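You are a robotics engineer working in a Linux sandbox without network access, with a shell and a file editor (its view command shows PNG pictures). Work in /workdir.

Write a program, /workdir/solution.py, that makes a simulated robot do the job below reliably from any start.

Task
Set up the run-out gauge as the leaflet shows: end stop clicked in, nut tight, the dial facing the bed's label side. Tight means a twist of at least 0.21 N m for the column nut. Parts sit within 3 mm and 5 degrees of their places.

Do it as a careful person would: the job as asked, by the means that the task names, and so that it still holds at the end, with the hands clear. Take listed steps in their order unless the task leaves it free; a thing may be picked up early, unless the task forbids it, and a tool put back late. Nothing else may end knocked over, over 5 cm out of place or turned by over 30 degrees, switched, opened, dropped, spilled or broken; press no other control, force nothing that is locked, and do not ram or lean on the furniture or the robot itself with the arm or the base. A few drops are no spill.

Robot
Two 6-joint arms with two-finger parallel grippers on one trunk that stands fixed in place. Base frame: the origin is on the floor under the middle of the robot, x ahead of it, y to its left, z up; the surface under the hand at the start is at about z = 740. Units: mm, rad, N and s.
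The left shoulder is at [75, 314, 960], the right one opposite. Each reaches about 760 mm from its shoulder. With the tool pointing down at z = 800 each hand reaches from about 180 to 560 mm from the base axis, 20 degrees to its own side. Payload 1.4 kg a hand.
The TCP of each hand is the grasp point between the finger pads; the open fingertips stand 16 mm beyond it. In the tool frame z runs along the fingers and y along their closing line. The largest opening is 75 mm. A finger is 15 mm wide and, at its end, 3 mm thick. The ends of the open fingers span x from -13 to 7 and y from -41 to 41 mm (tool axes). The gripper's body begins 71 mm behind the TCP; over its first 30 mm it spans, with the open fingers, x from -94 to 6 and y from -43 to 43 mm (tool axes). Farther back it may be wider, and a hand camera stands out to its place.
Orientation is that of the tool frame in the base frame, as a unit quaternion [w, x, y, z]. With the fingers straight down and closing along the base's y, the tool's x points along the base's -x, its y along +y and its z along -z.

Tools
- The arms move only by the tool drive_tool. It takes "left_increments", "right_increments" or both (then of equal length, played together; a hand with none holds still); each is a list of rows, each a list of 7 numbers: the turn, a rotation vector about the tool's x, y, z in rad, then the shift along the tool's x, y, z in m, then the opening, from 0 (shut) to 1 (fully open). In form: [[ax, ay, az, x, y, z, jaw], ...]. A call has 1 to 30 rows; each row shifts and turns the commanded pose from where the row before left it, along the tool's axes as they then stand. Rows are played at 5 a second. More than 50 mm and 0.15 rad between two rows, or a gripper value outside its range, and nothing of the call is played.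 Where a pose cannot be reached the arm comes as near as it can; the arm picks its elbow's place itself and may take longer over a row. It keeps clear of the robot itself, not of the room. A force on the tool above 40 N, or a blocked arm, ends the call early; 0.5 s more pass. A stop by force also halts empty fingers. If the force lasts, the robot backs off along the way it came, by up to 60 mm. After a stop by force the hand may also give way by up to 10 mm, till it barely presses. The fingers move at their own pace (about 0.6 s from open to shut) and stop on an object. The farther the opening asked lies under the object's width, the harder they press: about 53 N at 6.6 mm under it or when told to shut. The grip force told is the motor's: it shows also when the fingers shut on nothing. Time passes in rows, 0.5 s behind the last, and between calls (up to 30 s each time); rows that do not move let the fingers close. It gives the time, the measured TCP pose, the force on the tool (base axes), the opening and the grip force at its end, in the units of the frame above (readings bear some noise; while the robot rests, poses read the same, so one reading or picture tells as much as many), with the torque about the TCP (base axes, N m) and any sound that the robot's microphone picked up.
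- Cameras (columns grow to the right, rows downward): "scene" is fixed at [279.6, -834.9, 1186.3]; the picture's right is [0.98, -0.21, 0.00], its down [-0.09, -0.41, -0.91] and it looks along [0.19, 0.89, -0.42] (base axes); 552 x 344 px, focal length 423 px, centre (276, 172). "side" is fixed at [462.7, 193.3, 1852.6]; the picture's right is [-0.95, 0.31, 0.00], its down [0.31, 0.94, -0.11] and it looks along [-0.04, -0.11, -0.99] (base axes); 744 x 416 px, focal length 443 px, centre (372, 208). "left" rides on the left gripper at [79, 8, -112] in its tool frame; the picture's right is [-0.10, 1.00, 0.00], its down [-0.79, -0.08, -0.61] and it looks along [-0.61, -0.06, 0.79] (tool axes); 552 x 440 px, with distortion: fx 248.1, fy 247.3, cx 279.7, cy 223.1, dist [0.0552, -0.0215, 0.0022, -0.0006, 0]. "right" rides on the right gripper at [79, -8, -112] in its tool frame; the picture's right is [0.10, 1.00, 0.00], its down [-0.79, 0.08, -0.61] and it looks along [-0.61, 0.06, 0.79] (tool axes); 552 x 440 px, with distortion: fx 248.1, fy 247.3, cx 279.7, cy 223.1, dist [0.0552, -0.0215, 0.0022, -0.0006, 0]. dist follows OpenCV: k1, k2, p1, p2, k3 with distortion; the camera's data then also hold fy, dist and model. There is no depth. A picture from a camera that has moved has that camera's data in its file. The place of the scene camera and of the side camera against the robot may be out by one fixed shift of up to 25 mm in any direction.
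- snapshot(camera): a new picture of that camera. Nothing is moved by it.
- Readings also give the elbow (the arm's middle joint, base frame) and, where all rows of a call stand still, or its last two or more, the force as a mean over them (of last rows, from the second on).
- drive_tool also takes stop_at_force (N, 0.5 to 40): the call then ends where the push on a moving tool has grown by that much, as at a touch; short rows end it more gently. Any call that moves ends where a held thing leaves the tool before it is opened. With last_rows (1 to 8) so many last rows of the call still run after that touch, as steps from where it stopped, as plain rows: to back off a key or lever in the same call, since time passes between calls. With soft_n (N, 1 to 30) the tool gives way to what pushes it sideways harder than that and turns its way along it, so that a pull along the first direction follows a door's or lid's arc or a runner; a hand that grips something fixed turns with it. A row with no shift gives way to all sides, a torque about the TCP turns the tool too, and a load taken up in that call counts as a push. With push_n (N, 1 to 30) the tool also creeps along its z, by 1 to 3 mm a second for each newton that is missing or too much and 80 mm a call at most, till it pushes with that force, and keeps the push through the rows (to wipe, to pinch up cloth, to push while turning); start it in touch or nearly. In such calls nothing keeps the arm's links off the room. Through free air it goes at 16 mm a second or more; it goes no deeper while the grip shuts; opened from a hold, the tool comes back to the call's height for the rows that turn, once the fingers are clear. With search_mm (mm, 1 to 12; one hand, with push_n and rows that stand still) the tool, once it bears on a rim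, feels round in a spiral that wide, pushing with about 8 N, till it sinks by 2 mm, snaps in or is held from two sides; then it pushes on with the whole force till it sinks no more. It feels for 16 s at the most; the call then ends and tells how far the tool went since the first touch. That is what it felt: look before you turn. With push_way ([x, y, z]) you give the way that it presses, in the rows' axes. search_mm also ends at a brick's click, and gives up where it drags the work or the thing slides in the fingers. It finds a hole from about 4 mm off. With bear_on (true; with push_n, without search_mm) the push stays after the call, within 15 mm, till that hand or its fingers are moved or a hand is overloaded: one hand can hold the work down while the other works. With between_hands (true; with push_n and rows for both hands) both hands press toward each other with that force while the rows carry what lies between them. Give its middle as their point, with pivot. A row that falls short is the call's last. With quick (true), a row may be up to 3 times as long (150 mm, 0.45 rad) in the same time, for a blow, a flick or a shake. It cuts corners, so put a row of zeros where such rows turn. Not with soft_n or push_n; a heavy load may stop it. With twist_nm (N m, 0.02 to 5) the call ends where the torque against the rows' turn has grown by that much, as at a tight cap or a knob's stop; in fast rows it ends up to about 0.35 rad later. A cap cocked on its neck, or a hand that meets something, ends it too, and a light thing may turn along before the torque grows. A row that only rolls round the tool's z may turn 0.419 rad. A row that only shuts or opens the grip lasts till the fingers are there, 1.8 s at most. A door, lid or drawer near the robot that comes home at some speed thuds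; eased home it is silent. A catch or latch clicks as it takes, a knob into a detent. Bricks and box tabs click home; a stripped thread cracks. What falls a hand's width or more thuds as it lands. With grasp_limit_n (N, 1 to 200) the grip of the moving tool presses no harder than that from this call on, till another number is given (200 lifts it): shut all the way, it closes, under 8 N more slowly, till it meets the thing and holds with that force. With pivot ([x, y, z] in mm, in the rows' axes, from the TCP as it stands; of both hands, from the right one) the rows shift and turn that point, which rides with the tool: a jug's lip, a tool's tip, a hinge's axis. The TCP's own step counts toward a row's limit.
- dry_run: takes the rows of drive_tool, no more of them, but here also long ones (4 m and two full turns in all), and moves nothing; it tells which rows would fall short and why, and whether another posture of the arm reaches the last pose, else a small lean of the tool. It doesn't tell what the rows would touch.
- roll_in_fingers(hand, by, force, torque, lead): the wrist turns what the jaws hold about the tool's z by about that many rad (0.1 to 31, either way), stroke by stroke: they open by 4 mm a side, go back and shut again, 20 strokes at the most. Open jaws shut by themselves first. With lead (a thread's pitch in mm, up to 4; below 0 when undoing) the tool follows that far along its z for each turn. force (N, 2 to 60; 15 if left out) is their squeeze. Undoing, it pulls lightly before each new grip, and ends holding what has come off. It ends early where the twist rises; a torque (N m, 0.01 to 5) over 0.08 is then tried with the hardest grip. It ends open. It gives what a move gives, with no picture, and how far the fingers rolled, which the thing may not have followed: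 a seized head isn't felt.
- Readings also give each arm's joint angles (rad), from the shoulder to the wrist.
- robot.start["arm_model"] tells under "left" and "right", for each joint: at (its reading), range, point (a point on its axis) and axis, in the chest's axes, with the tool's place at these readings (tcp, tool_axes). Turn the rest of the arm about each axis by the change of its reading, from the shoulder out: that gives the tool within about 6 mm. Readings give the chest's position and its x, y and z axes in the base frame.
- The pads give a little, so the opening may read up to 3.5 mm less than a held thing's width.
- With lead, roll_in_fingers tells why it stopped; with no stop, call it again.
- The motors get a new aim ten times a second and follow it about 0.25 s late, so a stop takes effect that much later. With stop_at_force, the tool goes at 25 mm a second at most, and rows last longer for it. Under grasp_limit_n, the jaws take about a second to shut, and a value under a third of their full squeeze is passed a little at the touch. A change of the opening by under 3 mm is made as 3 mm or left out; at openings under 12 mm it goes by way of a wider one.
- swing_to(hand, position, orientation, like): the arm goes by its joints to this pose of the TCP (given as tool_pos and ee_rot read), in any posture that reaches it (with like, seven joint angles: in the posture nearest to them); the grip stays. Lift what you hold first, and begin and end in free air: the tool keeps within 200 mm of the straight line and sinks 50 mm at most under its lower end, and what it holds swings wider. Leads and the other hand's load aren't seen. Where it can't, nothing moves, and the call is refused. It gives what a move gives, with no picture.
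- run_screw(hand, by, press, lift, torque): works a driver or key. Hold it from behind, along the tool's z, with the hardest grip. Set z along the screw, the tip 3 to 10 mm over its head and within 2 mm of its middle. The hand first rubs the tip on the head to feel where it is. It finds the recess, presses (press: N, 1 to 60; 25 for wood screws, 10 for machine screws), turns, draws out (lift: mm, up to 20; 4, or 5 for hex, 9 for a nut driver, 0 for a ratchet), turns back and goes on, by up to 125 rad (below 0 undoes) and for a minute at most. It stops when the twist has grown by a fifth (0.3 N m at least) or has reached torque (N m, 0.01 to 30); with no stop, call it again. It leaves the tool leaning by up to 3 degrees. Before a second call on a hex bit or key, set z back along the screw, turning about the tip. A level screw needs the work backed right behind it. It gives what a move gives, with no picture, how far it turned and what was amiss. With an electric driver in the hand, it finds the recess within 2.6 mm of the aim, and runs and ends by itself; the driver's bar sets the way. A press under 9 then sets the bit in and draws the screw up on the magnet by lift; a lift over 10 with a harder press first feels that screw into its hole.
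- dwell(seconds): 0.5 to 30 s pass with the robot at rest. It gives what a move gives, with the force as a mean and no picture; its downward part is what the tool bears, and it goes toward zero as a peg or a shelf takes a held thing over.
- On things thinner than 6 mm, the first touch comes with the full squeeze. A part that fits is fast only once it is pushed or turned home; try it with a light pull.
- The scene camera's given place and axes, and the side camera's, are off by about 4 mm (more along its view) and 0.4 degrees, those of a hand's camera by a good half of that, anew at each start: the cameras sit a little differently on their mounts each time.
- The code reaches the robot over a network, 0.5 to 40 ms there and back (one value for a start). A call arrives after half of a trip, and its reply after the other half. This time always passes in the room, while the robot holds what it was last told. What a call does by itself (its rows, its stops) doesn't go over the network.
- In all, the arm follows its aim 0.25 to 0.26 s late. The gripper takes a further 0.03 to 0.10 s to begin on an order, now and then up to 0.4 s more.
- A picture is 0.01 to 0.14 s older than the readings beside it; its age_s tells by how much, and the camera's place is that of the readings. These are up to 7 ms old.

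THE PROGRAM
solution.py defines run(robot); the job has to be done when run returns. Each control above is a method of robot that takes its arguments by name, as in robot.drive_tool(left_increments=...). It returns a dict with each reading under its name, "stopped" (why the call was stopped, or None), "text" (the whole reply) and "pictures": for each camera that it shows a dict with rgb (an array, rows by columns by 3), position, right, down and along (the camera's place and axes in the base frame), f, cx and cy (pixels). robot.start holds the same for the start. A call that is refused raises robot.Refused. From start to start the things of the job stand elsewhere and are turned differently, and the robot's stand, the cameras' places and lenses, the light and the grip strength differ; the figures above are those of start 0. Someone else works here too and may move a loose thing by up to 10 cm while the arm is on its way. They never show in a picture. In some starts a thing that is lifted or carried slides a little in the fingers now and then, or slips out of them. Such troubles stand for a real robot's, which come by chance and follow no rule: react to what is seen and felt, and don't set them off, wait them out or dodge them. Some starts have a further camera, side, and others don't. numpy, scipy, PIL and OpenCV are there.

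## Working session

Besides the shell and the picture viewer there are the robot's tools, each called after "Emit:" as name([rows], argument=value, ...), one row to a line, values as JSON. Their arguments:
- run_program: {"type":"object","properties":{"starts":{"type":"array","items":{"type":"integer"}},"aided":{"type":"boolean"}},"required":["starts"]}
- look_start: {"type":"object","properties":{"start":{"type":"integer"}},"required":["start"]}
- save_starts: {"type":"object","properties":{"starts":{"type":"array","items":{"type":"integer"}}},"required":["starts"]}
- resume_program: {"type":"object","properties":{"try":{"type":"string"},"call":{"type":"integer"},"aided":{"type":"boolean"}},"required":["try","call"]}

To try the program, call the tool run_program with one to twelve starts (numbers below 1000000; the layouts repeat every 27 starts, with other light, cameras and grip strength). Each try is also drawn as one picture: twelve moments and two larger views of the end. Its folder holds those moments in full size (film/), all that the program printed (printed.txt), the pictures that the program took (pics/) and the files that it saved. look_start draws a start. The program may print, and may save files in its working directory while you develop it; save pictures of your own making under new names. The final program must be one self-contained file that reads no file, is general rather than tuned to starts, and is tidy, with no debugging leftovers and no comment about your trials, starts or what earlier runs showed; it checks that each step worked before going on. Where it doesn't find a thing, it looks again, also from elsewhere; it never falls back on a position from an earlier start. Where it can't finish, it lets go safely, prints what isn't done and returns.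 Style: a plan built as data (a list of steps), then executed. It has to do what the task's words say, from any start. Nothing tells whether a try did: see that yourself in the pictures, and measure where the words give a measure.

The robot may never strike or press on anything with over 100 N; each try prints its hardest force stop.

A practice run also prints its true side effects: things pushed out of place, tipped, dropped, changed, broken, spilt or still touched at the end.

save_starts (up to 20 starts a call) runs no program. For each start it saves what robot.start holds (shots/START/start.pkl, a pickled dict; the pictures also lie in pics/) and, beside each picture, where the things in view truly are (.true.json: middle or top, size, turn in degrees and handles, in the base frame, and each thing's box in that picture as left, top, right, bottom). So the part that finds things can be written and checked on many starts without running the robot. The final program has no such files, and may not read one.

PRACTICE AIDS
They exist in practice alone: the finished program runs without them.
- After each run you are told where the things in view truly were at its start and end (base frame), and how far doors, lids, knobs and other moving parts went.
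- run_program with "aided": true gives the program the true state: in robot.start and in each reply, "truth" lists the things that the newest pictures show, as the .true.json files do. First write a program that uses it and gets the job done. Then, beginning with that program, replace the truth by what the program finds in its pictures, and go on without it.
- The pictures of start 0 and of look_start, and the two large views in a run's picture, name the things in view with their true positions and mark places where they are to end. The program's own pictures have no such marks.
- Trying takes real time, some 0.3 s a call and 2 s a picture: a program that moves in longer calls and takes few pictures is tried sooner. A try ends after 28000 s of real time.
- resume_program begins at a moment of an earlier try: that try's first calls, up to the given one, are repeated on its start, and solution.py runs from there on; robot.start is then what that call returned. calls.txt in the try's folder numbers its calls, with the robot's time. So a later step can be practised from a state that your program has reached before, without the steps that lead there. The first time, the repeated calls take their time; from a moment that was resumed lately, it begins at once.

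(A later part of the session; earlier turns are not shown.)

```bash
cd /workdir && cat src/g_job.py
```

```text
# -------------------------------------------------------------------------------------------- the job

@dataclass(eq=False)
class Step:
    """One step of the job: an action of Job, and the part, what it goes on, and where."""
    action: str
    name: str
    kind: Kind = None
    base: str = None
    goal: np.ndarray = None
    depth: float = 10   # how far over its seat the part is free
    slide: float = 0    # how far from its goal, along the bed, the part is lowered

    def __str__(self):
        return f"{self.action.replace('_', ' ')} the {self.name}"


PLAN = [
    Step('survey', 'table'),
    Step('fit', 'first stand', STAND, 'bed', shift(-75, BAR_Y, BED_TOP)),
    Step('fit', 'second stand', STAND, 'bed', shift(75, BAR_Y, BED_TOP)),
    Step('fit', 'first roller', ROLLER, 'first stand', shift(0, 16.5, 35) @ ALONG_X, 22),
    Step('fit', 'second roller', ROLLER, 'first stand', shift(0, -16.5, 35) @ ALONG_X, 22),
    Step('fit', 'third roller', ROLLER, 'second stand', shift(0, 16.5, 35) @ ALONG_X, 22),
    Step('fit', 'fourth roller', ROLLER, 'second stand', shift(0, -16.5, 35) @ ALONG_X, 22),
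    Step('fit', 'end stop', STOP, 'bed', shift(STOP_X, BAR_Y, BED_TOP + 1), 12),
    Step('click_in', 'end stop', STOP, 'bed', shift(STOP_X, BAR_Y, BED_TOP)),
    Step('fit', 'column', COLUMN, 'bed', shift(0, 36, SOCKET_TOP), 27),
    Step('fit', 'test bar', BAR, 'bed', shift(-.5, BAR_Y, 65.2) @ ALONG_X, 16, slide=9),
    Step('fit', 'dial arm', DIAL_ARM, 'column', shift(0, -29, 48.5), 31),
    Step('fit', 'nut', NUT, 'column', shift(z=69.9)),
    Step('tighten', 'nut', NUT, 'column', shift(z=62.5)),
    Step('fit', 'dial', DIAL, 'dial arm', shift(0, -29, 14), 38),
    Step('check', 'gauge'),
]
SURVEY = ((300, 380, 0, 0), (470, 340, 0, 10), (470, 120, -15, 10), (310, 130, -20, 0))   # x, y, heading, tilt
LOOSE = (BED, RACK, HOLDER, REST, STAND, STAND, DIAL, DIAL_ARM, NUT)
STORED = ((HOLDER, COLUMN, shift(z=42)), (HOLDER, STOP, shift(-62, 0, 42)), (REST, BAR, shift(z=24.5) @ ALONG_X),
          *((RACK, ROLLER, shift(0, y, 35) @ ALONG_X) for y in (-69, -23, 23, 69)))
PITCH, TWIST = 1.25, .21   # of the nut's thread, and what counts as tight (N m)
TRIES = 8
PRESS = 7   # how far a part is sent past what it bears on, which makes about 3 N


class Job:
    def __init__(self, robot):
        self.cell = cell = Cell(robot)
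        stores = {kind: cell.add(kind) for kind in LOOSE}
        for store, kind, where in STORED:
            cell.add(kind, stores[store], where, spread(.5, .5, 2 if kind is BAR else .5, 1, 1, 2))
        self.built = {'bed': stores[BED]}

    # ------------------------------------------------------------------------------------- looking

    def survey(self, step):
        """Finds all things and learns the arms' errors on the way."""
        cell = self.cell
        for arm in cell.arms:
            cell.check_mount(arm, View(cell.robot.start['pictures'][arm.name]))
            arm.set_opening(24)
        for arm in cell.arms:
            park(cell, cell.other(arm))
            for x, y, heading, tilt in SURVEY:
                attitude = turn(Z, -arm.side * heading * DEG) @ turn(Y, -tilt * DEG) @ DOWN
                travel(cell, arm, shift(x, -arm.side * y, 965) @ attitude)
                cell.scan(arm)
        self.find_lost()
        cell.belief.cov *= 4

    def find_lost(self):
        cell = self.cell
        for thing in 2 * cell.things:
            if thing.lost:
                cell.floor = HIGH if any(t.parent and not t.known for t in cell.things) else HIGH / 2
                self.search(thing)
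        cell.fence_in()

    def search(self, thing):
        """Looks for a lost thing where it was last seen or glimpsed, and then all over the table."""
        cell, tried, ruled_out = self.cell, [], []
        spots = [np.array([x, y, TABLE]) for y in (-130, 130, -360, 380) for x in (320, 560)]
        shaken = [t for t in cell.things if thing.fell and t.known and t.parent is None and t.kind is not BED
                  and np.linalg.norm(t.middle[:2] - thing.middle[:2]) < 130 + t.shape.radius]
        for other in shaken:
            other.loosen(other.cov_in_room(4, 4, 0, 0, 0, 3))
        while thing.lost:
            hints = [spot for _, spot in sorted(thing.hints, key=lambda hint: -hint[0])] if len(tried) < 7 else []
            fresh = [spot for spot in hints + spots if all(np.linalg.norm(spot - old) > 60 for old in tried)]
            if not fresh:
                raise Trouble(f'the {thing.kind.name} is not to be found')
            tried.append(fresh[0])
            arm = self.nearest_arm(fresh[0])
            park(cell, cell.other(arm))
            if look_at(cell, arm, fresh[0], 250 + thing.shape.radius / 2, from_above):
                view = cell.scan(arm, shaken)
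                if thing.lost and thing.kind.grips and (thing.fell or len(tried) > 3):
                    self.follow_up(thing, Sighting(cell, arm, view, thing), fresh[0], ruled_out)

    def follow_up(self, thing, sighting, spot, ruled_out):
        """Has a closer look at whatever in a view may be the fallen thing."""
        poses, worths = likeliest(self.cell, thing.kind, [sighting], spot, 250)
        for M, middle, worth in zip(poses, thing.kind.middle(poses), worths):
            if thing.lost and worth > max(.2, .75 * worths[0]):
                if all(np.linalg.norm(middle - old) > thing.shape.radius + 15 for old in ruled_out):
                    note('candidate', middle, worth)
                    ruled_out.append(middle)
                    self.pin_down(thing, [sighting], M[None])

    def pin_down(self, thing, sightings, poses):
        """Looks at a likely pose from more and more sides, till the views agree on one pose or on none."""
        cell, kind = self.cell, thing.kind
        while len(sightings) < 5:
            last, middle = poses[0], kind.middle(poses[0])
            arm, before = self.nearest_arm(middle), unit(middle - [s.camera[:3, 3] for s in sightings])

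            def liking(sights):
                again = (np.maximum(sights @ before.T, 0) ** 8).sum(1)
                return 3 * again + 10 * (sights[:, 2] + .85) ** 2 + 10 * self.hidden(middle, sights)

            park(cell, cell.other(arm))
            if not look_at(cell, arm, middle, 200 + thing.shape.radius / 2, liking):
                return
            sightings.append(Sighting(cell, arm, cell.scan(arm), thing))
            poses, _ = likeliest(cell, kind, sightings, middle, 30 + thing.shape.radius / 2, poses)
            support = np.array([[s.support(M, cell.rng) for s in sightings] for M in poses[0] @ spins(Z, 2)])
            side = support.sum(1).argmax()
            second = np.sort(support[side])[-2]
            steady = min(kind.distance(M, last) for M in poses[0] @ spins(Z, 2)) < 3 + thing.shape.radius / 12
            note('  pin', kind.middle(poses[0]), 100 * support[side], steady)
            if len(sightings) > 2 and second > SEEN and (steady or len(sightings) == 5):
                thing.put(arm.camera, inverse(arm.camera.pose) @ poses[0] @ spins(Z, 2)[side], spread(2, 2, 2, 3, 3, 3))
                thing.attach(None)
                thing.lost, thing.fell = False, True
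            if not thing.lost or (len(sightings) > 2 and second < GONE):
                return

    def hidden(self, target, sights, solids=()):
        """Along which lines of sight the things round a target, or further solids, hide it."""
        blockers = [(shape, pose(p=-target) @ M, 3) for shape, M in solids]
        blockers += [(t.shape, pose(p=-target) @ t.pose, 0) for t in self.cell.things
                     if t.known and t.shape.gap(apply(inverse(t.pose), target[None]))[0] > 12]
        return ~unhidden(-200 * sights, blockers)

    def nearest_arm(self, point):
        empty = [arm for arm in self.cell.arms if not arm.held]
        return min(empty, key=lambda arm: np.linalg.norm(point - arm.foot[:3, 3]))

    def inspect(self, thing):
        """Has a close look at a loose thing."""
        cell, arm = self.cell, self.nearest_arm(thing.middle)
        park(cell, cell.other(arm))
        if look_at(cell, arm, thing.middle, 190 + thing.shape.radius / 2, from_above):
            cell.tell_from_twins(arm, self.sight(arm, thing), thing)

    def sight(self, arm, thing, least=SEEN):
        """Makes sure that a thing is where it is believed to be; else it, or the store it is in, counts as lost."""
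        view = self.cell.snapshot(arm)
        fits = self.cell.observe(arm, view, [thing])
        if fits[thing] and fits[thing].found < least:
            if thing.stored and not (fits.get(thing.root) and fits[thing.root].found > SEEN):
                thing.root.lose()
            elif not isinstance(thing.parent, Arm):
                thing.lose(fell=thing.parent is not None)
            raise Trouble(f'the {thing.kind.name} is not where it was')
        return view

    def look(self, eyes, *things):
        return [self.cell.observe(eye, last=things) for eye in eyes]

    def watch(self, arm, target, tool):
        """Has the other hand look on from the side, clear of this one at a pose; returns the arms that look on."""
        cell, other = self.cell, self.cell.other(arm)
        own, solids = unit(target - arm.camera.pose[:3, 3]), arm.solids(arm.solve(tool))
        solids += hand_solids(tool, FULL_OPENING) + hand_solids(tool @ shift(z=-40), FULL_OPENING)

        def liking(sights):
            hidden = self.hidden(target, sights, arm.solids() + solids)
            return 2.5 * (sights @ own) ** 2 + 4 * (sights[:, 2] + .55) ** 2 + 10 * hidden

        return [arm, other] if look_at(cell, other, target, 175, liking, solids) else [arm]

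    # ------------------------------------------------------------------------------------ handling

    def take(self, thing, move):
        """Steers the open hand on to a thing by sight and grips it."""
        cell, arm, planned = self.cell, move.arm, thing.pose
        open_to(cell, arm, opening_for(move.width))
        approach(cell, arm, thing.pose @ move.tool)
        if thing.root.parent is None:
            thing.root.loosen(thing.root.cov_in_room(.7, .7, 0, 0, 0, .5))
        cell.check_mount(arm, self.sight(arm, thing))
        if thing.kind.distance(planned, thing.pose) > 12:
            raise Trouble(f'the {thing.kind.name} has moved')
        for back, within in ((30, 2.5), (14, 2.5), (0, 1.5)):
            settle(arm, thing.pose @ move.tool @ shift(z=-back), within)
            self.sight(arm, thing, GONE)
        settle(arm, thing.pose @ move.tool, 1.5)
        self.shut(arm, thing, move.width)
        self.hold(arm, thing, move.tool, move.width)

    def shut(self, arm, thing, width):
        arm.set_opening(0)
        if not width - 5 < (opening := arm.opening) < width + 2.5:
            self.back_off(arm, width)
            raise Trouble(f'the fingers shut to {opening:.0f} mm on the {thing.kind.name}')

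    def hold(self, arm, thing, tool, width):
        """Notes that the fingers have shut on a thing, which centres it between them."""
        if thing.stored:
            thing.root.loosen(thing.root.cov_in_room(2, 2, 0, 0, 0, 1))
        thing.attach(arm)
        arm.held, arm.width, thing.fitted, thing.stored = thing, width, False, False
        thing.loosen(arm.cov_of_held(.5, 1.5, .5, 3, 1.5, 3))
        self.cell.belief.learn(thing, arm, inverse(tool), np.linalg.inv(arm.cov_of_held(30, .4, 30, 1.5, 60, 1.5)))

    def check_hold(self, arm):
        """Sees how the thing now sits in the fingers."""
        arm.held.loosen(arm.cov_of_held(1, .1, 1, .3, 3, .3))
        self.look([arm], arm.held)

    def back_off(self, arm, width, by=35):
        arm.held = None
        arm.set_opening(opening_for(width))
        line(arm, arm.pose @ shift(z=-by), 8)

    def let_go(self, arm, base):
        """Leaves the held thing on a base (None for the table)."""
        thing = arm.held
        arm.press()
        thing.attach(base)
        thing.loosen(thing.cov_in_room(.7, .7, 1, 1.5, 1.5, 1.5))
        self.back_off(arm, arm.width)

    def pick(self, thing, move, lift):
        """Grips a thing and lifts it straight up."""
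        park(self.cell, self.cell.other(move.arm))
        self.take(thing, move)
        line(move.arm, shift(z=lift) @ move.arm.pose, 6, free=False)
        self.check_hold(move.arm)

    def nudge(self, move):
        """Pushes a thing over the table with the shut fingers."""
        cell, arm, thing = self.cell, move.arm, move.thing
        park(cell, cell.other(arm))
        open_to(cell, arm, 0)
        travel(cell, arm, shift(z=30) @ thing.pose @ move.tool[0])
        self.sight(arm, thing)
        path, thing.nudged = thing.pose @ move.tool, True
        settle(arm, path[0], 2)
        arm.follow(arm.solve(path), free=False)
        way, lead = unit((path[-1] - path[-2])[:3] @ [*TIP, 1]), 0
        while lead < 30 and (lag := (path[-1] - arm.pose)[:3] @ [*TIP, 1] @ way) > 4:
            note('lag', lag)
            lead += min(lag, 12)
            arm.follow(arm.solve(pose(p=[lead * way]) @ path[-1]), free=False)
        arm.press()
        note('nudged', (path[-1] - arm.pose)[:3] @ [*TIP, 1])
        line(arm, pose(p=30 * Z - 5 * way) @ arm.pose, 6)
        thing.move(inverse(thing.pose) @ move.place)
        thing.loosen(thing.cov_in_room(7, 7, 0, 0, 0, 12))
        self.inspect(thing)

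    def set_down(self, move):
        cell, arm, thing = self.cell, move.arm, move.arm.held
        park(cell, cell.other(arm))
        travel(cell, arm, shift(z=24) @ move.place @ inverse(thing.local))
        self.check_hold(arm)
        for height, step in ((7, 6), (-PRESS, 3)):
            line(arm, shift(z=height) @ move.place @ inverse(thing.local), step, free=False)
            if thing.pose[2, 3] - move.place[2, 3] > height + 10:
                break
        self.let_go(arm, None)
        thing.lay(thing.pose, move.place)
        thing.loosen(thing.cov_in_room(2.5, 2.5, 0, 0, 0, 3))
        thing.fell = True
        self.sight(arm, thing)

    def hand_over(self, giver, move):
        cell, thing = self.cell, giver.held
        park(cell, move.arm)
        travel(cell, giver, move.place @ inverse(thing.local))
        self.check_hold(giver)
        self.take(thing, move)
        giver.held = None
        giver.press()
        move.arm.press(-move.arm.load)
        self.back_off(giver, giver.width, 70)
        self.check_hold(move.arm)

    def fetch(self, step):
        """Gets the step's part into a hand, in a grip that can fit it; returns that move."""
        cell = self.cell
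        thing = min((t for t in cell.things if t.kind is step.kind and not t.fitted),
                    key=lambda t: (t.parent is None or t.stored, t.stored, t.middle[0]))
        if thing.parent is None and step.kind.telltale:
            self.inspect(thing)
        for _ in range(8):
            route = Route(cell, thing, self.built[step.base].pose @ step.goal, step.depth)
            if not isinstance(thing.parent, Arm):
                move = route.pick()
                if not np.isfinite(move.cost):
                    raise Trouble(f'no hand can grip the {thing.kind.name}')
                if move.what == 'nudge':
                    self.nudge(move)
                    continue
                self.pick(thing, move, step.depth + 15 if thing.parent else 25)
            move = route.carry(thing.parent, thing.parent.width)
            note('carry', move.what, move.cost)
            if move.what == 'fit':
                return move
            if move.what == 'set down':
                self.set_down(move)
            else:
                self.hand_over(thing.parent, move)
        raise Trouble(f'the {thing.kind.name} cannot be brought to its place')

    # ------------------------------------------------------------------------------------- fitting

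    def seat(self, step, move):
        """Where the part is lowered to."""
        return self.built[step.base].pose @ shift(step.slide) @ step.goal @ move.place

    def hover(self, step, move):
        """Brings the held part over its seat; returns the arms whose cameras show it."""
        cell, arm, thing, base = self.cell, move.arm, move.arm.held, self.built[step.base]

        def tool(height):
            return shift(z=height) @ self.seat(step, move) @ inverse(thing.local)

        park(cell, cell.other(arm))
        travel(cell, arm, tool(step.depth + 14))
        self.check_hold(arm)
        eyes = self.watch(arm, self.seat(step, move)[:3, 3] + 8 * Z, tool(0))
        self.look(eyes, base, thing)
        line(arm, tool(step.depth + 4), 5)
        looks = self.look(eyes, base, thing)
        found = [result.found for fits in looks for t, result in fits.items() if result and t.root is base.root]
        if max(found, default=1) < SEEN:
            base.root.lose()
            raise Trouble('the bed is not where it was')
        if any(fits[thing] and fits[thing].shown > .4 and fits[thing].found < GONE for fits in looks):
            thing.loosen(thing.slack())
            raise Trouble(f'the {thing.kind.name} does not sit in the fingers as it did')
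        return eyes

    def insert(self, step, move, eyes):
        """Lowers the held part; where it bears on a rim, it is lifted and tried anew in a widening pattern."""
        arm, thing, misses, bias = move.arm, move.arm.held, 0, np.zeros(3)
        phase = np.arange(10) * np.pi / 3
        while True:
            seat = self.seat(step, move)
            axis, height = pose(p=seat[:3, 3]), thing.pose[2, 3] - seat[2, 3]
            astray = np.linalg.norm(thing.pose[:2, 3] - seat[:2, 3]) > 9
            if height < 1.2 + .3 * min(misses, 3) and not astray:
                return
            if misses > 20 or astray:
                line(arm, shift(z=max(step.depth + 12 - height, 0)) @ arm.pose, 5, free=False)
                raise Trouble(f'the {thing.kind.name} does not go in')
            aim = .4 * np.sqrt(misses) * turn(Z, 2.4 * misses)[:3, 0]
            heights = height + (np.r_[3, 3, np.linspace(1, -PRESS, 8)] if misses else np.linspace(-2, -PRESS, 10))
            circle = shift(.7 * np.cos(phase + misses), .7 * np.sin(phase + misses), heights)
            twist = turn(Z, DEG * min(.3 * misses, 1.5) * np.sin(1.3 * phase + 2 * misses))
            path = pose(p=aim - bias) @ axis @ circle @ twist @ inverse(axis) @ seat @ inverse(thing.local)
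            arm.follow(arm.solve(path), free=False)
            miss = thing.pose[:3, 3] - seat[:3, 3]
            note('  peck', misses, 'aim', (aim - bias)[:2], 'miss', miss)
            bias = .75 * bias + .4 * (miss - aim) * [1, 1, 0]
            if miss[2] < min(height - 3, step.depth - 3):
                misses = 0
            else:
                misses += 1
                if misses % 7 == 0:
                    thing.loosen(arm.cov_of_held(.5, .3, .5, .5, 2, .5))
                    self.look(eyes, self.built[step.base], thing)

    def misfit(self, step, thing):
        """How far a thing is from the step's goal, and at what angle; sideways its seat leaves it no room."""
        base = self.built[step.base].pose
        goals = base @ step.goal @ thing.kind.symmetry
        goal = goals[np.einsum('nij,ij->n', goals[:, :3, :3], thing.pose[:3, :3]).argmax()]
        x, y, z = (thing.pose - goal)[:3, 3] @ base[:3, :3]
        x, z = (max(x, 0), z / 2) if step.slide else (x / 2, z)
        angles = to_vector(inverse(goal) @ thing.pose)[3:5 if thing.kind.round else 6]
        return np.linalg.norm([x, y / 2, max(z, 0)]), np.linalg.norm(angles)

    def confirm(self, step, thing, eyes):
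        """Checks by sight that a thing sits in its place, and from then on takes it to be there."""
        base = self.built[step.base]
        fits = [fits[thing] for fits in self.look(eyes, base, thing) if fits[thing]]
        distance, angle = self.misfit(step, thing)
        note('confirm', distance, angle / DEG, [f.found for f in fits], off(thing, base, step.goal))
        if distance > 2.6 or angle > 4 * DEG or (fits and max(result.found for result in fits) < GONE):
            raise Trouble(f'the {step.name} does not sit in its place')
        thing.fitted, self.built[step.name] = True, thing
        self.cell.belief.learn(thing, base, step.goal, np.linalg.inv(spread(.3, .3, .4, .4, .4, 1)))

    def fit(self, step):
        """Fetches a part and puts it in its place; one that slides is pushed along till it meets the end stop."""
        move = self.fetch(step)
        arm, thing, base = move.arm, move.arm.held, self.built[step.base]
        eyes = self.hover(step, move)
        note('hover', off(thing, base, step.goal @ move.place))
        self.cell.sounds = ''
        self.insert(step, move, eyes)
        if step.slide:
            line(arm, base.pose @ shift(-step.slide) @ step.goal @ move.place @ inverse(thing.local), 2, free=False)
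            note('slid', off(thing, base, step.goal @ move.place))
        self.let_go(arm, base)
        thing.move(inverse(move.place))
        self.confirm(step, thing, eyes)

    def click_in(self, step):
        """Presses on a part's top with the shut fingers, harder and harder till its catch is heard."""
        cell, thing = self.cell, self.built[step.name]
        arm, tool = pressing_pose(cell, thing)
        park(cell, cell.other(arm))
        open_to(cell, arm, 0)
        travel(cell, arm, shift(z=35) @ thing.pose @ tool)
        for height in (12, 3):
            self.look([arm], thing)
            settle(arm, shift(z=height) @ thing.pose @ tool)
        line(arm, shift(z=-4) @ thing.pose @ tool, 2, free=False)
        for force in range(6, 27, 4):
            if 'snap' in cell.sounds or arm.press(force)['stopped'] or apart(arm.pose, thing.pose @ tool)[0] > 25:
                break
            note('press', force, cell.robot.last[f'{arm.name}_contact_force'], off(arm, thing, tool), cell.sounds)
        arm.press()
        line(arm, shift(z=35) @ arm.pose, 8, free=False)
        if 'snap' not in cell.sounds:
            raise Trouble(f'the {step.name} does not click in')
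        self.confirm(step, thing, [arm])

    def tighten(self, step):
        """Runs the nut down in long strokes, and turns it on in short ones till the twist stays high."""
        cell, nut, column = self.cell, self.built[step.name], self.built[step.base]
        move, low, high = Route(cell, nut, column.pose @ step.goal, step.depth).strokes()
        if not np.isfinite(move.cost):
            raise Trouble('no hand has room to turn the nut')
        arm, twists, grown = move.arm, [], [0]
        note('strokes', arm.name, low / DEG, high / DEG, 'tilt', np.arccos(-move.tool[2, 2]) / DEG)

        def tool(angle):
            return pose(nut.root.pose[:3, :3], nut.pose[:3, 3]) @ turn(Z, angle) @ move.tool

        def swing(first, last, down=0):
            angles = np.linspace(first, last, int(abs(last - first) / .12) + 3)[1:]
            return arm.follow(arm.solve(shift(z=-down) @ tool(angles)), free=not down)

        park(cell, cell.other(arm))
        open_to(cell, arm, opening_for(move.width))
        approach(cell, arm, tool(low))
        self.look([arm], nut)
        line(arm, tool(low), 8)
        while np.sum(np.array(grown[-9:]) >= TWIST) < 5:
            if len(twists) > 20 + 45 / (high - low):
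                raise Trouble('the nut does not come tight')
            first = low + 30 * DEG if grown[-1] > TWIST / 2 else high
            arm.set_opening(opening_for(move.width))
            swing(low, first)
            self.look([arm], nut)
            settle(arm, tool(first))
            self.shut(arm, nut, move.width)
            twists.append(swing(first, low, 2)[f'{arm.name}_torque'][2])
            grown = twists - np.clip(np.median(twists[:8]), 0, .12)
            arm.press()
            note('stroke', (first - low) / DEG, twists[-1], off(nut, column, step.goal)[:3], truth_of(cell, 'column nut', 'dial arm'))
            nut.move(shift(z=-np.clip(nut.local[2, 3] - step.goal[2, 3], 0, PITCH * (first - low) / (2 * np.pi))))
            nut.loosen(spread(.1, .1, .3, .1, .1, 0))
            column.loosen(spread(.1, .1, 0, .1, .1, 1))
        self.straighten(arm, nut)
        self.back_off(arm, move.width)
        column.loosen(spread(.2, .2, 0, .2, .2, 2))
        self.confirm(step, nut, [arm])

    def straighten(self, arm, nut):
        """Turns the column back by the gripped nut, within its play, till the dial arm is square to the bed."""
        bed, dial_arm, left = nut.root, self.built['dial arm'], 5 * DEG
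        eyes = self.watch(arm, dial_arm.middle, arm.pose)
        for _ in range(5):
            nut.parent.loosen(spread(.2, .2, 0, .2, .2, 2))
            self.look(eyes, bed, dial_arm)
            angle = min(-to_vector(inverse(bed.pose) @ dial_arm.pose)[5], left)
            note('askew', -angle / DEG, truth_of(self.cell, 'gauge bed', 'dial arm'))
            if angle < .7 * DEG:
                break
            left -= angle
            line(arm, pose(p=nut.middle) @ turn(Z, angle) @ pose(p=-nut.middle) @ arm.pose, 3, free=False)
            note('back twist', arm.reply[f'{arm.name}_torque'][2])

    def check(self, step):
        """Looks the finished gauge over with both cameras."""
        cell, target = self.cell, self.built['test bar'].middle
        arm = self.nearest_arm(target)
        park(cell, cell.other(arm))
        if not look_at(cell, arm, target, 260, from_above):
            raise Trouble('there is no way to look at the gauge')
        eyes = self.watch(arm, self.built['end stop'].middle, arm.pose)
        for name, done in {done.name: done for done in PLAN if done.kind}.items():
            self.built[name].loosen(spread(.5, .5, .5, .5, .5, .5))
            self.confirm(done, self.built[name], eyes)

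    # ------------------------------------------------------------------------------------ the whole

    def do(self, step):
        """Does a step; after a mishap it is tried anew, if need be in another way."""
        cell = self.cell
        for arm in cell.arms:
            arm.failed = []
        for left in reversed(range(TRIES)):
            try:
                if step.kind:
                    self.find_lost()
                return getattr(self, step.action)(step)
            except Trouble as trouble:
                note('TROUBLE', step, trouble)
                if not left:
                    raise
                print(f'{step}: {trouble}; trying again')
                if cell.attempt and not any(thing.lost for thing in cell.things):
                    cell.attempt[0].failed.append(cell.attempt[1])
                self.recover()

    def recover(self):
        """Relaxes the arms, and lifts a hand that is in a tight place."""
        for arm in self.cell.arms:
            with suppress(Trouble):
                arm.press(-arm.load)
            with suppress(Trouble):
                if not arm.held and arm.opening > arm.jaw * FULL_OPENING + 4:
                    self.back_off(arm, arm.opening)
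                if way_clearance(self.cell, arm, arm.joints[None])[0] < 6:
                    line(arm, shift(z=30) @ arm.pose, 6, free=False)

    def withdraw(self):
        """Leaves on the table whatever the hands still hold, and takes them clear of the work."""
        cell = self.cell
        for arm in TRIES * cell.arms:
            if arm.held:
                for thing in cell.things:
                    thing.lost = False   # keep clear of where a lost thing was last
                cell.fence_in()
                self.recover()
                try:
                    self.set_down(Route(cell, arm.held, arm.held.pose, 0).put_aside(arm))
                except Trouble:
                    arm.failed.append(cell.attempt[1])
        self.recover()
        for arm in 2 * cell.arms:
            with suppress(Trouble):
                park(cell, arm)


def run(robot):
    job = Job(robot)
    for number, step in enumerate(PLAN):
        try:
            job.do(step)
        except Trouble as trouble:
            print(f'Stopped, as {trouble}. Not done: {", ".join(map(str, PLAN[number:]))}.')
            break
    else:
        print('The gauge is set up.')
    job.withdraw()
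```

```bash
cd /workdir && cat src/f_move.py && cat src/d_cell.py | sed -n 1,330p
```

```text
# --------------------------------------------------------------------------------------------- motion

def travel(cell, arm, tool):
    """Takes the hand through free air to a pose; the other hand makes room if it has to."""
    cell.attempt = arm, tool
    way = find_way(cell, arm, tool)
    if way is None and not cell.other(arm).held and park(cell, cell.other(arm)):
        way = find_way(cell, arm, tool)
    if way is None:
        way = find_way(cell, arm, tool, 7)
    if way is None:
        raise Trouble(f'no free way for the {arm.name} hand')
    follow_way(arm, way)


def follow_way(arm, way):
    legs = [np.r_[joint_line(arm, a, b, 30), [b]] for a, b in zip(way, way[1:])]
    stopped = arm.follow(np.vstack(legs))['stopped']
    if stopped:
        raise Trouble(f'the {arm.name} arm was stopped on its way: {stopped}')


def park(cell, arm):
    """Takes a hand to its resting place, if need be after the other one; True if it has moved."""
    other = cell.other(arm)
    for mover, room in ((arm, 18), (other, 18), (arm, 18), (arm, 7)):
        if apart(arm.pose, rest_pose(arm))[0] > 30 and not (mover is other and other.held):
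            way = find_way(cell, mover, rest_pose(mover), room)
            if way is not None:
                follow_way(mover, way)
                if mover is arm:
                    return True
    return False


def line(arm, tool, step=12, **options):
    """Moves the hand straight to a pose, by step mm a row."""
    distance, angle = apart(arm.pose, tool)
    return arm.follow(arm.solve(between(arm.pose, tool, int(max(distance, 260 * angle) / step) + 1)), **options)


def settle(arm, tool, within=1.2):
    """Repeats a move until the readings agree with the pose."""
    for _ in range(3):
        distance, angle = apart(arm.pose, tool)
        if max(distance, 60 * angle) < within:
            break
        line(arm, tool, 6)


def open_to(cell, arm, opening):
    """Changes the opening of an empty hand, once it is clear of what stands between or beside the fingers."""
    for up, back in ((0, 25), (25, 0), (20, 20)):
        room = [hand_clearance(cell, arm, arm.pose[None], round(w)) for w in np.linspace(arm.opening, opening, 5)]
        if np.min(room) < 5 and np.isfinite(arm.strain(tool := shift(z=up) @ arm.pose @ shift(z=-back), .02)):
            line(arm, tool, 8)
    arm.set_opening(opening)


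def look_at(cell, arm, target, distance, liking, keep_off=()):
    """Points an arm's camera at a target; False if there is no way to."""
    for tool in islice(viewpoints(cell, arm, target, distance, liking, keep_off), 4):
        way = find_way(cell, arm, tool)
        if way is not None:
            follow_way(arm, way)
            return True
    return False


def from_above(sights):
    return 6 * (1 + sights[:, 2])


def approach(cell, arm, grip):
    """Takes the open hand to a place behind a grip, from which its camera sees the thing."""
    tools = np.array([shift(z=up) @ grip @ shift(z=-back) for up, back in ((10, 60), (25, 40), (0, 45), (0, 30))])
    for tool in tools[np.isfinite(arm.strain(tools))]:
        if way_clearance(cell, arm, arm.solve(tool[None]))[0] > 6:
            return travel(cell, arm, tool)
    travel(cell, arm, tools[-1])

# ------------------------------------------------------------------------------- what is known, and how well

class Filter:
    """A Kalman filter over the errors of its members: arms, cameras and things."""

    def __init__(self):
        self.members, self.cov = [], np.zeros((0, 0))

    def join(self, member, cov):
        size = len(self.cov)
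        self.cov = np.pad(self.cov, (0, len(cov)))
        self.cov[size:, size:] = cov
        self.members.append(member)
        return slice(size, len(self.cov))

    def link(self, frame, base):
        """The pose of a frame in a base frame (None for the room), and how it moves with the errors."""
        motion = frame.motion() - (base.motion() if base else 0)
        return (inverse(base.pose) if base else HERE) @ frame.pose, adjoint(inverse(frame.pose)) @ motion

    def doubt(self, frame, base):
        A = self.link(frame, base)[1]
        return A @ self.cov @ A.T

    def learn(self, frame, base, measured, weight, pull=np.zeros(6)):
        """Takes in evidence on the pose of a frame in a base frame."""
        total = np.zeros(len(self.cov))
        for _ in range(3):
            M, A = self.link(frame, base)
            PA = self.cov @ A.T
            gain = PA @ np.linalg.inv(np.eye(6) + weight @ A @ PA)
            step = gain @ (pull + weight @ (to_vector(inverse(M) @ measured) + A @ total)) - total
            total += step
            for member in self.members:
                member.correct(step[member.slot])
            if np.abs(A @ step * [1, 1, 1, 200, 200, 200]).max() < 1:
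                break
        self.cov -= gain @ weight @ PA.T
        self.cov = (self.cov + self.cov.T) / 2


class Frame:
    """Something with an uncertain pose on a parent: a frame, an arm's tool, or None for the room."""

    def __init__(self, belief, parent, local, cov):
        self.belief, self.parent, self.local = belief, parent, local
        self.slot = belief.join(self, cov)

    @property
    def pose(self):
        return self.parent.pose @ self.local if self.parent else self.local

    def motion(self):
        J = self.parent.motion() if self.parent else np.zeros((6, len(self.belief.cov)))
        J[:, self.slot] += adjoint(self.pose)
        return J

    def correct(self, step):
        self.local = self.local @ from_vector(step)

    def loosen(self, cov):
        self.belief.cov[self.slot, self.slot] += cov

    def attach(self, parent):
        """Changes the parent and keeps the pose."""
        self.local, A = self.belief.link(self, parent)
        self.parent, cov = parent, self.belief.cov
        cov[self.slot] = A @ cov
        cov[:, self.slot] = cov @ A.T

    def move(self, M):
        """Moves the frame by M, given in its own axes."""
        A, cov = adjoint(inverse(M)), self.belief.cov
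        self.local = self.local @ M
        cov[self.slot] = A @ cov[self.slot]
        cov[:, self.slot] = cov[:, self.slot] @ A.T

    def put(self, parent, local, cov):
        """Forgets what was known of the pose."""
        self.parent, self.local = parent, local
        self.belief.cov[self.slot] = self.belief.cov[:, self.slot] = 0
        self.loosen(cov)


class Thing(Frame):
    def __init__(self, belief, kind, parent=None, local=HERE, cov=np.zeros((6, 6))):
        super().__init__(belief, parent, local, cov)
        self.kind, self.shape = kind, kind.shape
        self.lost, self.stored = parent is None, parent is not None
        self.fell = self.fitted = self.nudged = False
        self.score, self.hints = 0, []   # its best fit so far, and places where it may have been glimpsed

    @property
    def known(self):
        return not self.lost and (not isinstance(self.parent, Thing) or self.parent.known)

    @property
    def middle(self):
        return self.kind.middle(self.pose)

    @property
    def free(self):
        return not (self.fitted or self.stored)

    @property
    def root(self):
        return self.parent.root if isinstance(self.parent, Thing) else self

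    def loosen(self, cov):
        matters = np.r_[np.ones(5), not self.kind.round]   # nothing tells a round thing's spin
        super().loosen(cov * np.outer(matters, matters))

    def lose(self, fell=False):
        spot = np.r_[self.middle[:2], TABLE]
        self.hints = [(9, spot)] + [(0, spot + 120 * way) for way in (-X, X, -Y, Y)]
        self.put(None, self.pose, 0)
        self.lost, self.fell, self.fitted, self.stored, self.score = True, self.fell or fell, False, False, 0

    def lay(self, near, rest):
        """Sets the thing level on the table near a pose, the same way up as rest."""
        lean = near[:3, :3] @ rest[:3, :3].T
        level = pose(p=[*near[:2, 3], rest[2, 3]]) @ turn(Z, np.arctan2(lean[1, 0], lean[0, 0])) @ pose(rest[:3, :3])
        self.put(None, level, self.cov_in_room(0, 0, .15, .1, .1, 0, at=level))

    def slack(self):
        """The covariance of a small mishap: a slide in the fingers, a nudge, or a part that is not home."""
        if isinstance(self.parent, Arm):
            return self.parent.cov_of_held(4, .1, 4, .5, 10, .5)
        return self.cov_in_room(2, 2, 4, 4, 4, 5) if self.parent else self.cov_in_room(7, 7, 0, 0, 0, 6)

    def cov_in_room(self, *sd, at=None):
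        """A covariance given along the room's axes, about the thing's middle, in the thing's frame."""
        A = adjoint(pose((self.pose if at is None else at)[:3, :3].T, self.shape.centre))
        return A @ spread(*sd) @ A.T


class Arm:
    """An arm: its readings, the errors between them and its true pose, and its commands."""
    OFFSET, SAG, LASH, DRIFT, FOOT = (slice(6 * k, 6 * k + 6) for k in range(5))
    ERRORS = np.r_[np.zeros(6), np.array([0, .04, .05, .3, .4, 0, -.1, -.02, 0, 0, -.06, -.06]) * DEG, np.zeros(12)]
    DRIFT_SD = np.array([.08, .06, .06, .14, .14, .16]) * DEG
    ERROR_SD = np.r_[np.array([1.2, 1, 1, 2.5, 3, 3.5, 0, .05, .05, .3, .4, .4, .08, .04, .04, .08, .08, .08]) * DEG,
                     DRIFT_SD, 11, 11, 6, .7 * DEG, DEG, 0]
    FRICTION = np.array([.17, .41, .29, .2, .22, .22]) * DEG
    STIFFNESS = np.array([70, 65, 70, 11, 9, 10]) * 1000.   # N mm a rad

    def __init__(self, cell, name, side):
        self.cell, self.name, self.side = cell, name, side
        self.held, self.width = None, 0   # the thing in the fingers and its width between them
        self.failed = []                  # tool poses from which the present step has gone wrong
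        start = cell.robot.start
        self.foot = shift(*start['arm_model'][name]['point'][0][:2]) @ pose(p=start['chest position'])
        self.errors, self.lash, self.angles, self.jaw = self.ERRORS.copy(), np.zeros(6), None, 1.
        self.slot = cell.belief.join(self, np.diag(self.ERROR_SD ** 2))
        self.read(start)
        self.aim, self.trials = self.angles, 5   # the standing command, and over how many moves it is averaged
        picture = start['pictures'][name]
        U, _, V = np.linalg.svd(np.transpose([picture['right'], picture['down'], picture['along']]))
        mount = inverse(self.foot @ link_frames(side, self.angles)[-1]) @ pose(U @ V, picture['position'])
        self.camera = Frame(cell.belief, self, mount, spread(2, 2.2, 3, .3, .3, .3))
        self.table_colour = None

    def read(self, reply):
        """Takes the readings of a reply; the small errors are drawn anew as the joints move."""
        tool = link_frames(self.side, np.delete(reply[f'{self.name}_joint angles'], 2))[-1]
        tool[:3, 3] = reply[f'{self.name}_tool_pos'] - self.foot[:3, 3]
        angles = solve_joints(self.side, tool)
        moved = np.zeros(6) if self.angles is None else angles - self.angles
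        if np.abs(moved).max() > .003:
            self.lash = np.clip(self.lash + moved / (.12 * DEG), -1, 1)
            kept = .97 * np.exp(-np.abs(moved).sum() / 1.5)
            drift, cov = np.arange(self.slot.start, self.slot.stop)[self.DRIFT], self.cell.belief.cov
            self.errors[self.DRIFT] *= kept
            cov[drift] *= kept
            cov[:, drift] *= kept
            cov[drift, drift] += (1 - kept ** 2) * self.DRIFT_SD ** 2
        self.angles, self.torques = angles, gravity_torques(self.side, angles)
        self.reply, self.opening = reply, reply[f'{self.name}_grip_width']
        self.correct(0)

    def correct(self, step):
        self.errors += step
        self.base = self.foot @ from_vector(self.errors[self.FOOT])
        self.joints = self.angles + self.joint_errors(self.torques)
        self.frames = self.frames_at(self.joints)
        self.pose = self.frames[-1]

    @property
    def load(self):
        return self.held.kind.weight if self.held else 0

    def frames_at(self, joints):
        return [self.base @ F for F in link_frames(self.side, joints)]

    def joint_errors(self, torques):
        e = self.errors
        return e[self.OFFSET] + e[self.SAG] * torques + e[self.LASH] * self.lash + e[self.DRIFT]

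    def motion(self):
        J, axes = np.zeros((6, len(self.cell.belief.cov))), joint_axes(self.side, self.frames)
        J[:, self.slot] = np.hstack([axes, axes * self.torques, axes * self.lash, axes, adjoint(self.base)])
        return J

    def solve(self, tools):
        return solve_joints(self.side, inverse(self.base) @ tools)

    def strain(self, tools, margin=.08):
        """A cost of tool poses that grows toward the joints' limits and near failed ones; infinite out of reach."""
        angles = self.solve(tools) - self.errors[self.OFFSET]
        room = np.minimum(angles - JOINT_LOW, JOINT_HIGH - angles)
        stretched = (.22 / np.maximum(angles[..., 2] - JOINT_LOW[2], .01)) ** 2
        shunned = sum(2 * np.exp(-(((tools - M) / [.6, .6, .6, 70]) ** 2).sum((-2, -1))) for M in self.failed)
        return np.where(room.min(-1) > margin, (.05 / np.maximum(room, .01)).sum(-1) + stretched + shunned, np.inf)

    def solids(self, joints=None):
        """The arm's shapes with their poses, now or at other joint angles."""
        frames = self.frames if joints is None else self.frames_at(joints)
        return hand_solids(frames[-1], self.opening) + [(shape, frames[k]) for k, shape in LINKS.items()]

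    def follow(self, path, free=True, **options):
        """Plays true joint angles, one set a row, with each command led by the joint's friction and load."""
        lead, last, rows = self.aim - self.angles - self.load * self.give(self.angles), self.angles, []
        for joints in path:
            wanted = joints - self.joint_errors(gravity_torques(self.side, joints))
            angles = np.clip(wanted, JOINT_LOW, JOINT_HIGH)
            if apart(*link_frames(self.side, np.array([wanted, angles]))[-1])[0] > 12:
                raise Trouble(f'the {self.name} arm does not reach so far')
            lead, last = np.clip(lead + 8 * (angles - last), -self.FRICTION, self.FRICTION), angles
            rows += self.rows_to(angles + lead + self.load * self.give(angles))
        reply = self.play(rows, **options)
        if free and not reply['stopped']:
            distance, angle = apart(*link_frames(self.side, np.array([last, self.angles]))[-1])
            miss = max(distance, 130 * angle)
            note('miss', self.name, distance, angle / DEG) if miss > 4 else 0
            if miss > 15:
                self.reset()
                raise Trouble(f'the {self.name} hand has not got to where it was sent')
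            self.trials = 2 if miss > 7 else min(self.trials + 1, 12)
            self.aim = self.aim + (self.angles - last) / self.trials
        return reply

    def reset(self):
        """Commands the very pose that is read, since rows only add to the standing command."""
        readings = (self.reply[f'{self.name}_{key}'] for key in ('tool_pos', 'ee_rot', 'joint angles'))
        position, orientation, like = ([*map(float, values)] for values in readings)
        self.aim, self.trials = self.angles, 2
        with suppress(self.cell.robot.Refused):
            self.read(self.cell.robot.swing_to(hand=self.name, position=position, orientation=orientation, like=like))

    def rows_to(self, aim, step=45):
        """Rows that take the command on to the given joint angles."""
        distance, angle = apart(*link_frames(self.side, np.array([self.aim, aim]))[-1])
        tools = link_frames(self.side, np.linspace(self.aim, aim, int(max(distance / step, angle / .143)) + 2))[-1]
        self.aim = aim
        return [[*x[3:], *x[:3] / 1000] for x in map(to_vector, inverse(tools[:-1]) @ tools[1:])]

    def play(self, rows, **options):
        for first in range(0, len(rows), 30):
            chunk = [[*map(float, row), self.jaw] for row in rows[first:first + 30]]
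            try:
                reply = self.cell.robot.drive_tool(**{f'{self.name}_increments': chunk}, **options)
            except self.cell.robot.Refused as refusal:
                self.aim = self.angles
                raise Trouble(f'a move was refused ({refusal})') from refusal
            self.cell.sounds += str(reply.get('heard') or '')
            for arm in self.cell.arms:
                arm.read(reply)
            if reply['stopped'] or 'out of reach' in reply['text']:
                self.aim, self.trials = self.angles, 3
                break
        for arm in self.cell.arms:
            if arm.held and arm.opening < arm.width - 5:
                thing, arm.held = arm.held, None
                thing.lose(fell=True)
                raise Trouble(f'the {thing.kind.name} has slipped out of the fingers')
        return reply

    def give(self, joints):
        """How far the joints give way to a newton from below on the fingertips."""
        frames = link_frames(self.side, joints)
        return np.r_[Z, np.cross((frames[-1] @ [*TIP, 1])[:3], Z)] @ joint_axes(self.side, frames) / self.STIFFNESS

    def press(self, force=0):
        """Bears down with the fingertips; with no force the arm relaxes where it is."""
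        return self.play(self.rows_to(self.angles - force * self.give(self.angles), 9) + [np.zeros(6)])

    def cov_of_held(self, *sd):
        """A covariance given along the tool's axes, about the pads, in the frame of the held thing."""
        A = adjoint(inverse(self.held.local) @ pose(p=PAD))
        return A @ spread(*sd) @ A.T

    def set_opening(self, opening, **options):
        self.jaw = float(np.clip(opening / FULL_OPENING, 0, 1))
        return self.play([np.zeros(6)] * 2, **options)


def hand_solids(tool, opening):
    fingers = [(finger, tool @ shift(y=side * opening / 2)) for side, finger in FINGERS.items()]
    return fingers + [(PALM, tool), (CAMERA, tool)]


ZONE = np.array([[140, -540], [800, 640]])    # the part of the table that the arms can reach
HIGH = 130                                    # the hands keep this high over the table till all is found
GONE, SEEN, FOUND, SURE = .33, .48, .57, .8   # shares of a thing's edges that a picture bears out


class Cell:
    """The robot, the things, and the pictures that tie them together."""

    def __init__(self, robot):
        self.robot, self.belief, self.rng = robot, Filter(), np.random.default_rng(0)
        self.arms, self.things, self.sounds = [], [], ''
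        self.floor, self.attempt = HIGH, None   # the latter: the arm that travelled last, and where to
        self.occupied = np.zeros((0, 2))
        self.field = self.fence = ConvexHull(box((-100, 470), (-470, 560))).equations
        for name, side in (('left', -1), ('right', 1)):
            self.arms.append(Arm(self, name, side))
        anchor = self.arms[1].slot.start + np.r_[0, Arm.FOOT][:3]   # the room is reckoned from the right arm's foot
        self.belief.cov[anchor, anchor] = 0

    def add(self, kind, *where):
        self.things.append(Thing(self.belief, kind, *where))
        return self.things[-1]

    def fence_in(self):
        """Notes the patch of table that the things stand on; beyond it stands what is not part of the job."""
        corners = [apply(t.pose, np.vstack(t.shape.corners))[:, :2] for t in self.things if t.known]
        hull = ConvexHull(np.vstack([self.occupied, *corners]))
        self.occupied, self.field = hull.points[hull.vertices], hull.equations
```

```bash
cd /workdir && head -5 runs/034_start214/calls.txt; wc -l runs/034_start214/calls.txt; for s in 214 212 204; do echo == $s; grep -v -E "^\s*[0-9]+\s+\S+\s+(s\s+)?(snapshot|drive_tool)\s*$" runs/034_start$s/calls.txt | cut -c1-200 | awk '{ $1=""; $2=""; print }' | sort | uniq -c | sort -rn | head -12; done
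```

```text
1 1.4 s drive_tool
2 2.8 s drive_tool
3 4.3 s drive_tool
4 5.9 s drive_tool
5 5.9 s snapshot
800 runs/034_start214/calls.txt
== 214
      2   s swing_to
== 212
      1   s swing_to
== 204
```

```bash
cd /workdir && grep -n -B6 -A3 swing_to runs/034_start214/calls.txt; grep -n -B6 -A3 swing_to runs/034_start212/calls.txt; cat dev/hooks.py; cat dev/r1.py; cat dev/w1.py; cat build.sh; ls runs/034_start214/pics | tail -5
```

```text
440-440 678.5 s snapshot
441-441 679.7 s drive_tool
442-442 680.5 s drive_tool
443-443 681.2 s drive_tool
444-444 681.2 s snapshot
445-445 682.0 s drive_tool
446:446 682.7 s swing_to
447-447 683.7 s drive_tool
448-448 684.6 s drive_tool
449-449 690.8 s drive_tool
--
455-455 705.9 s snapshot
456-456 706.0 s snapshot
457-457 707.2 s drive_tool
458-458 707.9 s drive_tool
459-459 708.0 s snapshot
460-460 708.9 s drive_tool
461:461 709.7 s swing_to
462-462 710.6 s drive_tool
463-463 711.5 s drive_tool
464-464 717.7 s drive_tool
314-314 475.1 s snapshot
315-315 476.0 s drive_tool
316-316 476.8 s drive_tool
317-317 477.5 s drive_tool
318-318 477.5 s snapshot
319-319 478.4 s drive_tool
320:320 479.1 s swing_to
321-321 480.1 s drive_tool
322-322 481.0 s drive_tool
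323-323 482.6 s drive_tool


# ======================= dev hooks
import pickle, os, time, traceback, builtins
np.set_printoptions(precision=2,suppress=True,linewidth=200)
exec(open('/workdir/dev/draw.py').read())
class Logged:
    def __init__(s,robot):
        s.robot=robot; s.start=robot.start; s.Refused=robot.Refused; s.n=0; s.f=open('log.pkl','wb'); s.last=robot.start; s.truth=robot.start.get('truth'); s.dump('start',{},robot.start)
    def dump(s,name,kw,r):
        r=dict(r)
        if r.get('pictures'): r['pictures']={c:{**p,'rgb':cv2.imencode('.png',p['rgb'])[1]} for c,p in r['pictures'].items() if c in('left','right')}
        pickle.dump((name,kw,r),s.f); s.f.flush()
    def __getattr__(s,name):
        def call(**kw):
            r=getattr(s.robot,name)(**kw); s.n+=1; s.dump(name,kw,r)
            if name!='snapshot': s.last=r
            elif r.get('truth'): s.truth=r['truth']
            return r
        return call
class Pk(pickle.Pickler):
    def persistent_id(s,o):
        if isinstance(o,Logged): return 'robot'
        if isinstance(o,dict) and 'left_tool_pos' in o: return 'reply'
        if isinstance(o,Kind): return 'K'+o.name
        if isinstance(o,Step): return 'P'+o.name
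        if isinstance(o,Shape):
            for k in KINDS:
                if k.shape is o: return 'S'+k.name
class Un(pickle.Unpickler):
    def persistent_load(s,i):
        if i=='robot': return s.robot
        if i=='reply': return s.robot.start
        if i[0]=='P': return [p for p in PLAN if p.name==i[1:]][0]
        k=[k for k in KINDS if k.name==i[1:]][0]
        return k if i[0]=='K' else k.shape
    def find_class(s,m,n): return globals()[n] if n in('Job','Cell','Arm','Thing','Frame','Filter','Move') else super().find_class(m,n)
KINDS=[BED,RACK,REST,HOLDER,STAND,ROLLER,STOP,COLUMN,BAR,DIAL_ARM,NUT,DIAL]
import types, sys
_m=types.ModuleType('solmod'); sys.modules['solmod']=_m
for _c in (Job,Cell,Arm,Thing,Frame,Filter,Move): _c.__module__='solmod'; setattr(_m,_c.__name__,_c)
NOTE=open('notes.txt','w'); R=[None]; T0=time.time()
def fmt(a):
    if isinstance(a,(float,np.floating)): return '%.2f'%a
    if isinstance(a,(list,np.ndarray)) and len(a) and isinstance(a[0],(float,np.floating)): return '['+' '.join('%.1f'%x for x in a)+']'
    return str(a)
def note(*a): print('%4d'%(R[0].n if R[0] else 0),*map(fmt,a),file=NOTE,flush=True)
def save_state(job,tag):
    Pk(open('state_%s.pkl'%tag,'wb')).dump(job); note('== state',tag,'call',R[0].n+R[0].base,'real %.0fs'%(time.time()-T0))
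    open('state_%s.call'%tag,'w').write(str(R[0].n+R[0].base))
def load_state(robot,path):
    u=Un(open(path,'rb')); u.robot=robot; robot.base=int(open(path.replace('.pkl','.call')).read()); return u.load()
os.makedirs('ov',exist_ok=True)
_observe=Cell.observe
def observe(self,arm,view=None,last=(),within=380):
    view=view or self.snapshot(arm); before={t:inverse(arm.camera.pose)@t.pose for t in last}
    fits=_observe(self,arm,view,last,within)
    cv2.imwrite('ov/%04d.jpg'%R[0].n,overlay(self,arm,view,2,fits),[cv2.IMWRITE_JPEG_QUALITY,88])
    note('   see',arm.name[0],' '.join('%s %s'%(t.kind.name.split()[-1],'%.2f/%.2f d%.1f'%(fits[t].found,fits[t].shown,t.kind.distance(before[t],fits[t].pose)) if fits.get(t) else 'none') for t in last))
    return fits
Cell.observe=observe
_pick=Job.pick
def pick(self,thing,move,*a):
    note('pick',thing.kind.name,move.arm.name,'cost',move.cost,'tilt %.0f'%(np.arccos(-(thing.pose@move.tool)[2,2])/DEG),'w',move.width,'at',thing.middle); _pick(self,thing,move,*a)
    note('held, off plan',to_vector(move.tool@thing.local)/[1,1,1,DEG,DEG,DEG],'opening',move.arm.opening)
Job.pick=pick
def begin(robot):
    robot=R[0]=Logged(robot); robot.base=0; return robot
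def resume(robot,run,tag):
    robot=begin(robot); job=load_state(robot,glob.glob(f'/workdir/runs/{run}*/state_{tag}.pkl')[0])
    for t in job.cell.things:
        if not hasattr(t,'stored'): t.stored=isinstance(t.parent,Thing) and not t.fitted
        if not hasattr(t,'nudged'): t.nudged=False
    for a in job.cell.arms: a.failed=[]; a.reply=robot.start
    job.cell.attempt=None
    return job
import glob
def off(thing,base,goal): return to_vector(inverse(base.pose@goal)@thing.pose)/[1,1,1,DEG,DEG,DEG]
def words(r): return ' | '.join(l for l in r['text'].split('\n') if not l.startswith(('left','right','chest','time','stops so')))[:400]
def guarded(f):
    def run(robot):
        try: f(robot)
        except Exception: note(traceback.format_exc()); print(traceback.format_exc()[-200:])
    return run
def truth_of(cell,*names):
    T=cell.robot.truth or []
    return ' '.join('%s:%s,%s,%s'%(t['name'].split()[-1],[int(x) for x in t['centre']],int(t['yaw']),t['tilt']) for t in T if t['name'] in names)
def _log(name):
    f=getattr(Job,name)
    def g(s,*a): note('>>',name); return f(s,*a)
    setattr(Job,name,g)
for _n in ('nudge','set_down','hand_over','search'): _log(_n)
def go(job,first=0,last=99):
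    try:
        for i,step in list(enumerate(PLAN))[first:last]:
            note('## step',i,step); job.do(step); save_state(job,i+1)
        print('DONE')
    except Trouble as e: note('GAVE UP',e); print('GAVE UP',step,e)
    if last==99: job.withdraw()
    note('end real %.0fs'%(time.time()-T0))
@guarded
def run(robot):
    go(Job(begin(robot)))
# list calls whose reply says out of reach / stopped
import sys,glob,pickle,numpy as np
for d in sorted(glob.glob(f'/workdir/runs/{sys.argv[1]}*')):
    f=open(d+'/log.pkl','rb'); n=-1; out=[]
    while True:
        try: name,kw,r=pickle.load(f)
        except EOFError: break
        n+=1
        if name in('start','snapshot'): continue
        if r['stopped'] or 'out of reach' in r['text'] or 'short' in r['text']:
            h='left' if 'left_increments' in kw or kw.get('hand')=='left' else 'right'
            out.append((n,h,np.degrees(np.delete(r[h+'_joint angles'],2)).round().astype(int).tolist(),' | '.join(l for l in r['text'].split('\n') if not l.startswith(('left','right','chest','time','stops so')))[:300]))
    print(d.split('/')[-1],len(out),[o[0] for o in out][:30])
    for o in out[:int(sys.argv[2]) if len(sys.argv)>2 else 1]: print('   ',*o)
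#!/bin/bash
cd /workdir
if [ -n "$1" ]; then cat src/[a-z]_*.py dev/hooks.py "$1" > solution.py; else cat src/[a-z]_*.py | grep -v '^\s*note(' > solution.py; fi
python -m py_compile solution.py
853_left.png
854_left.json
854_left.png
855_left.json
855_left.png
```

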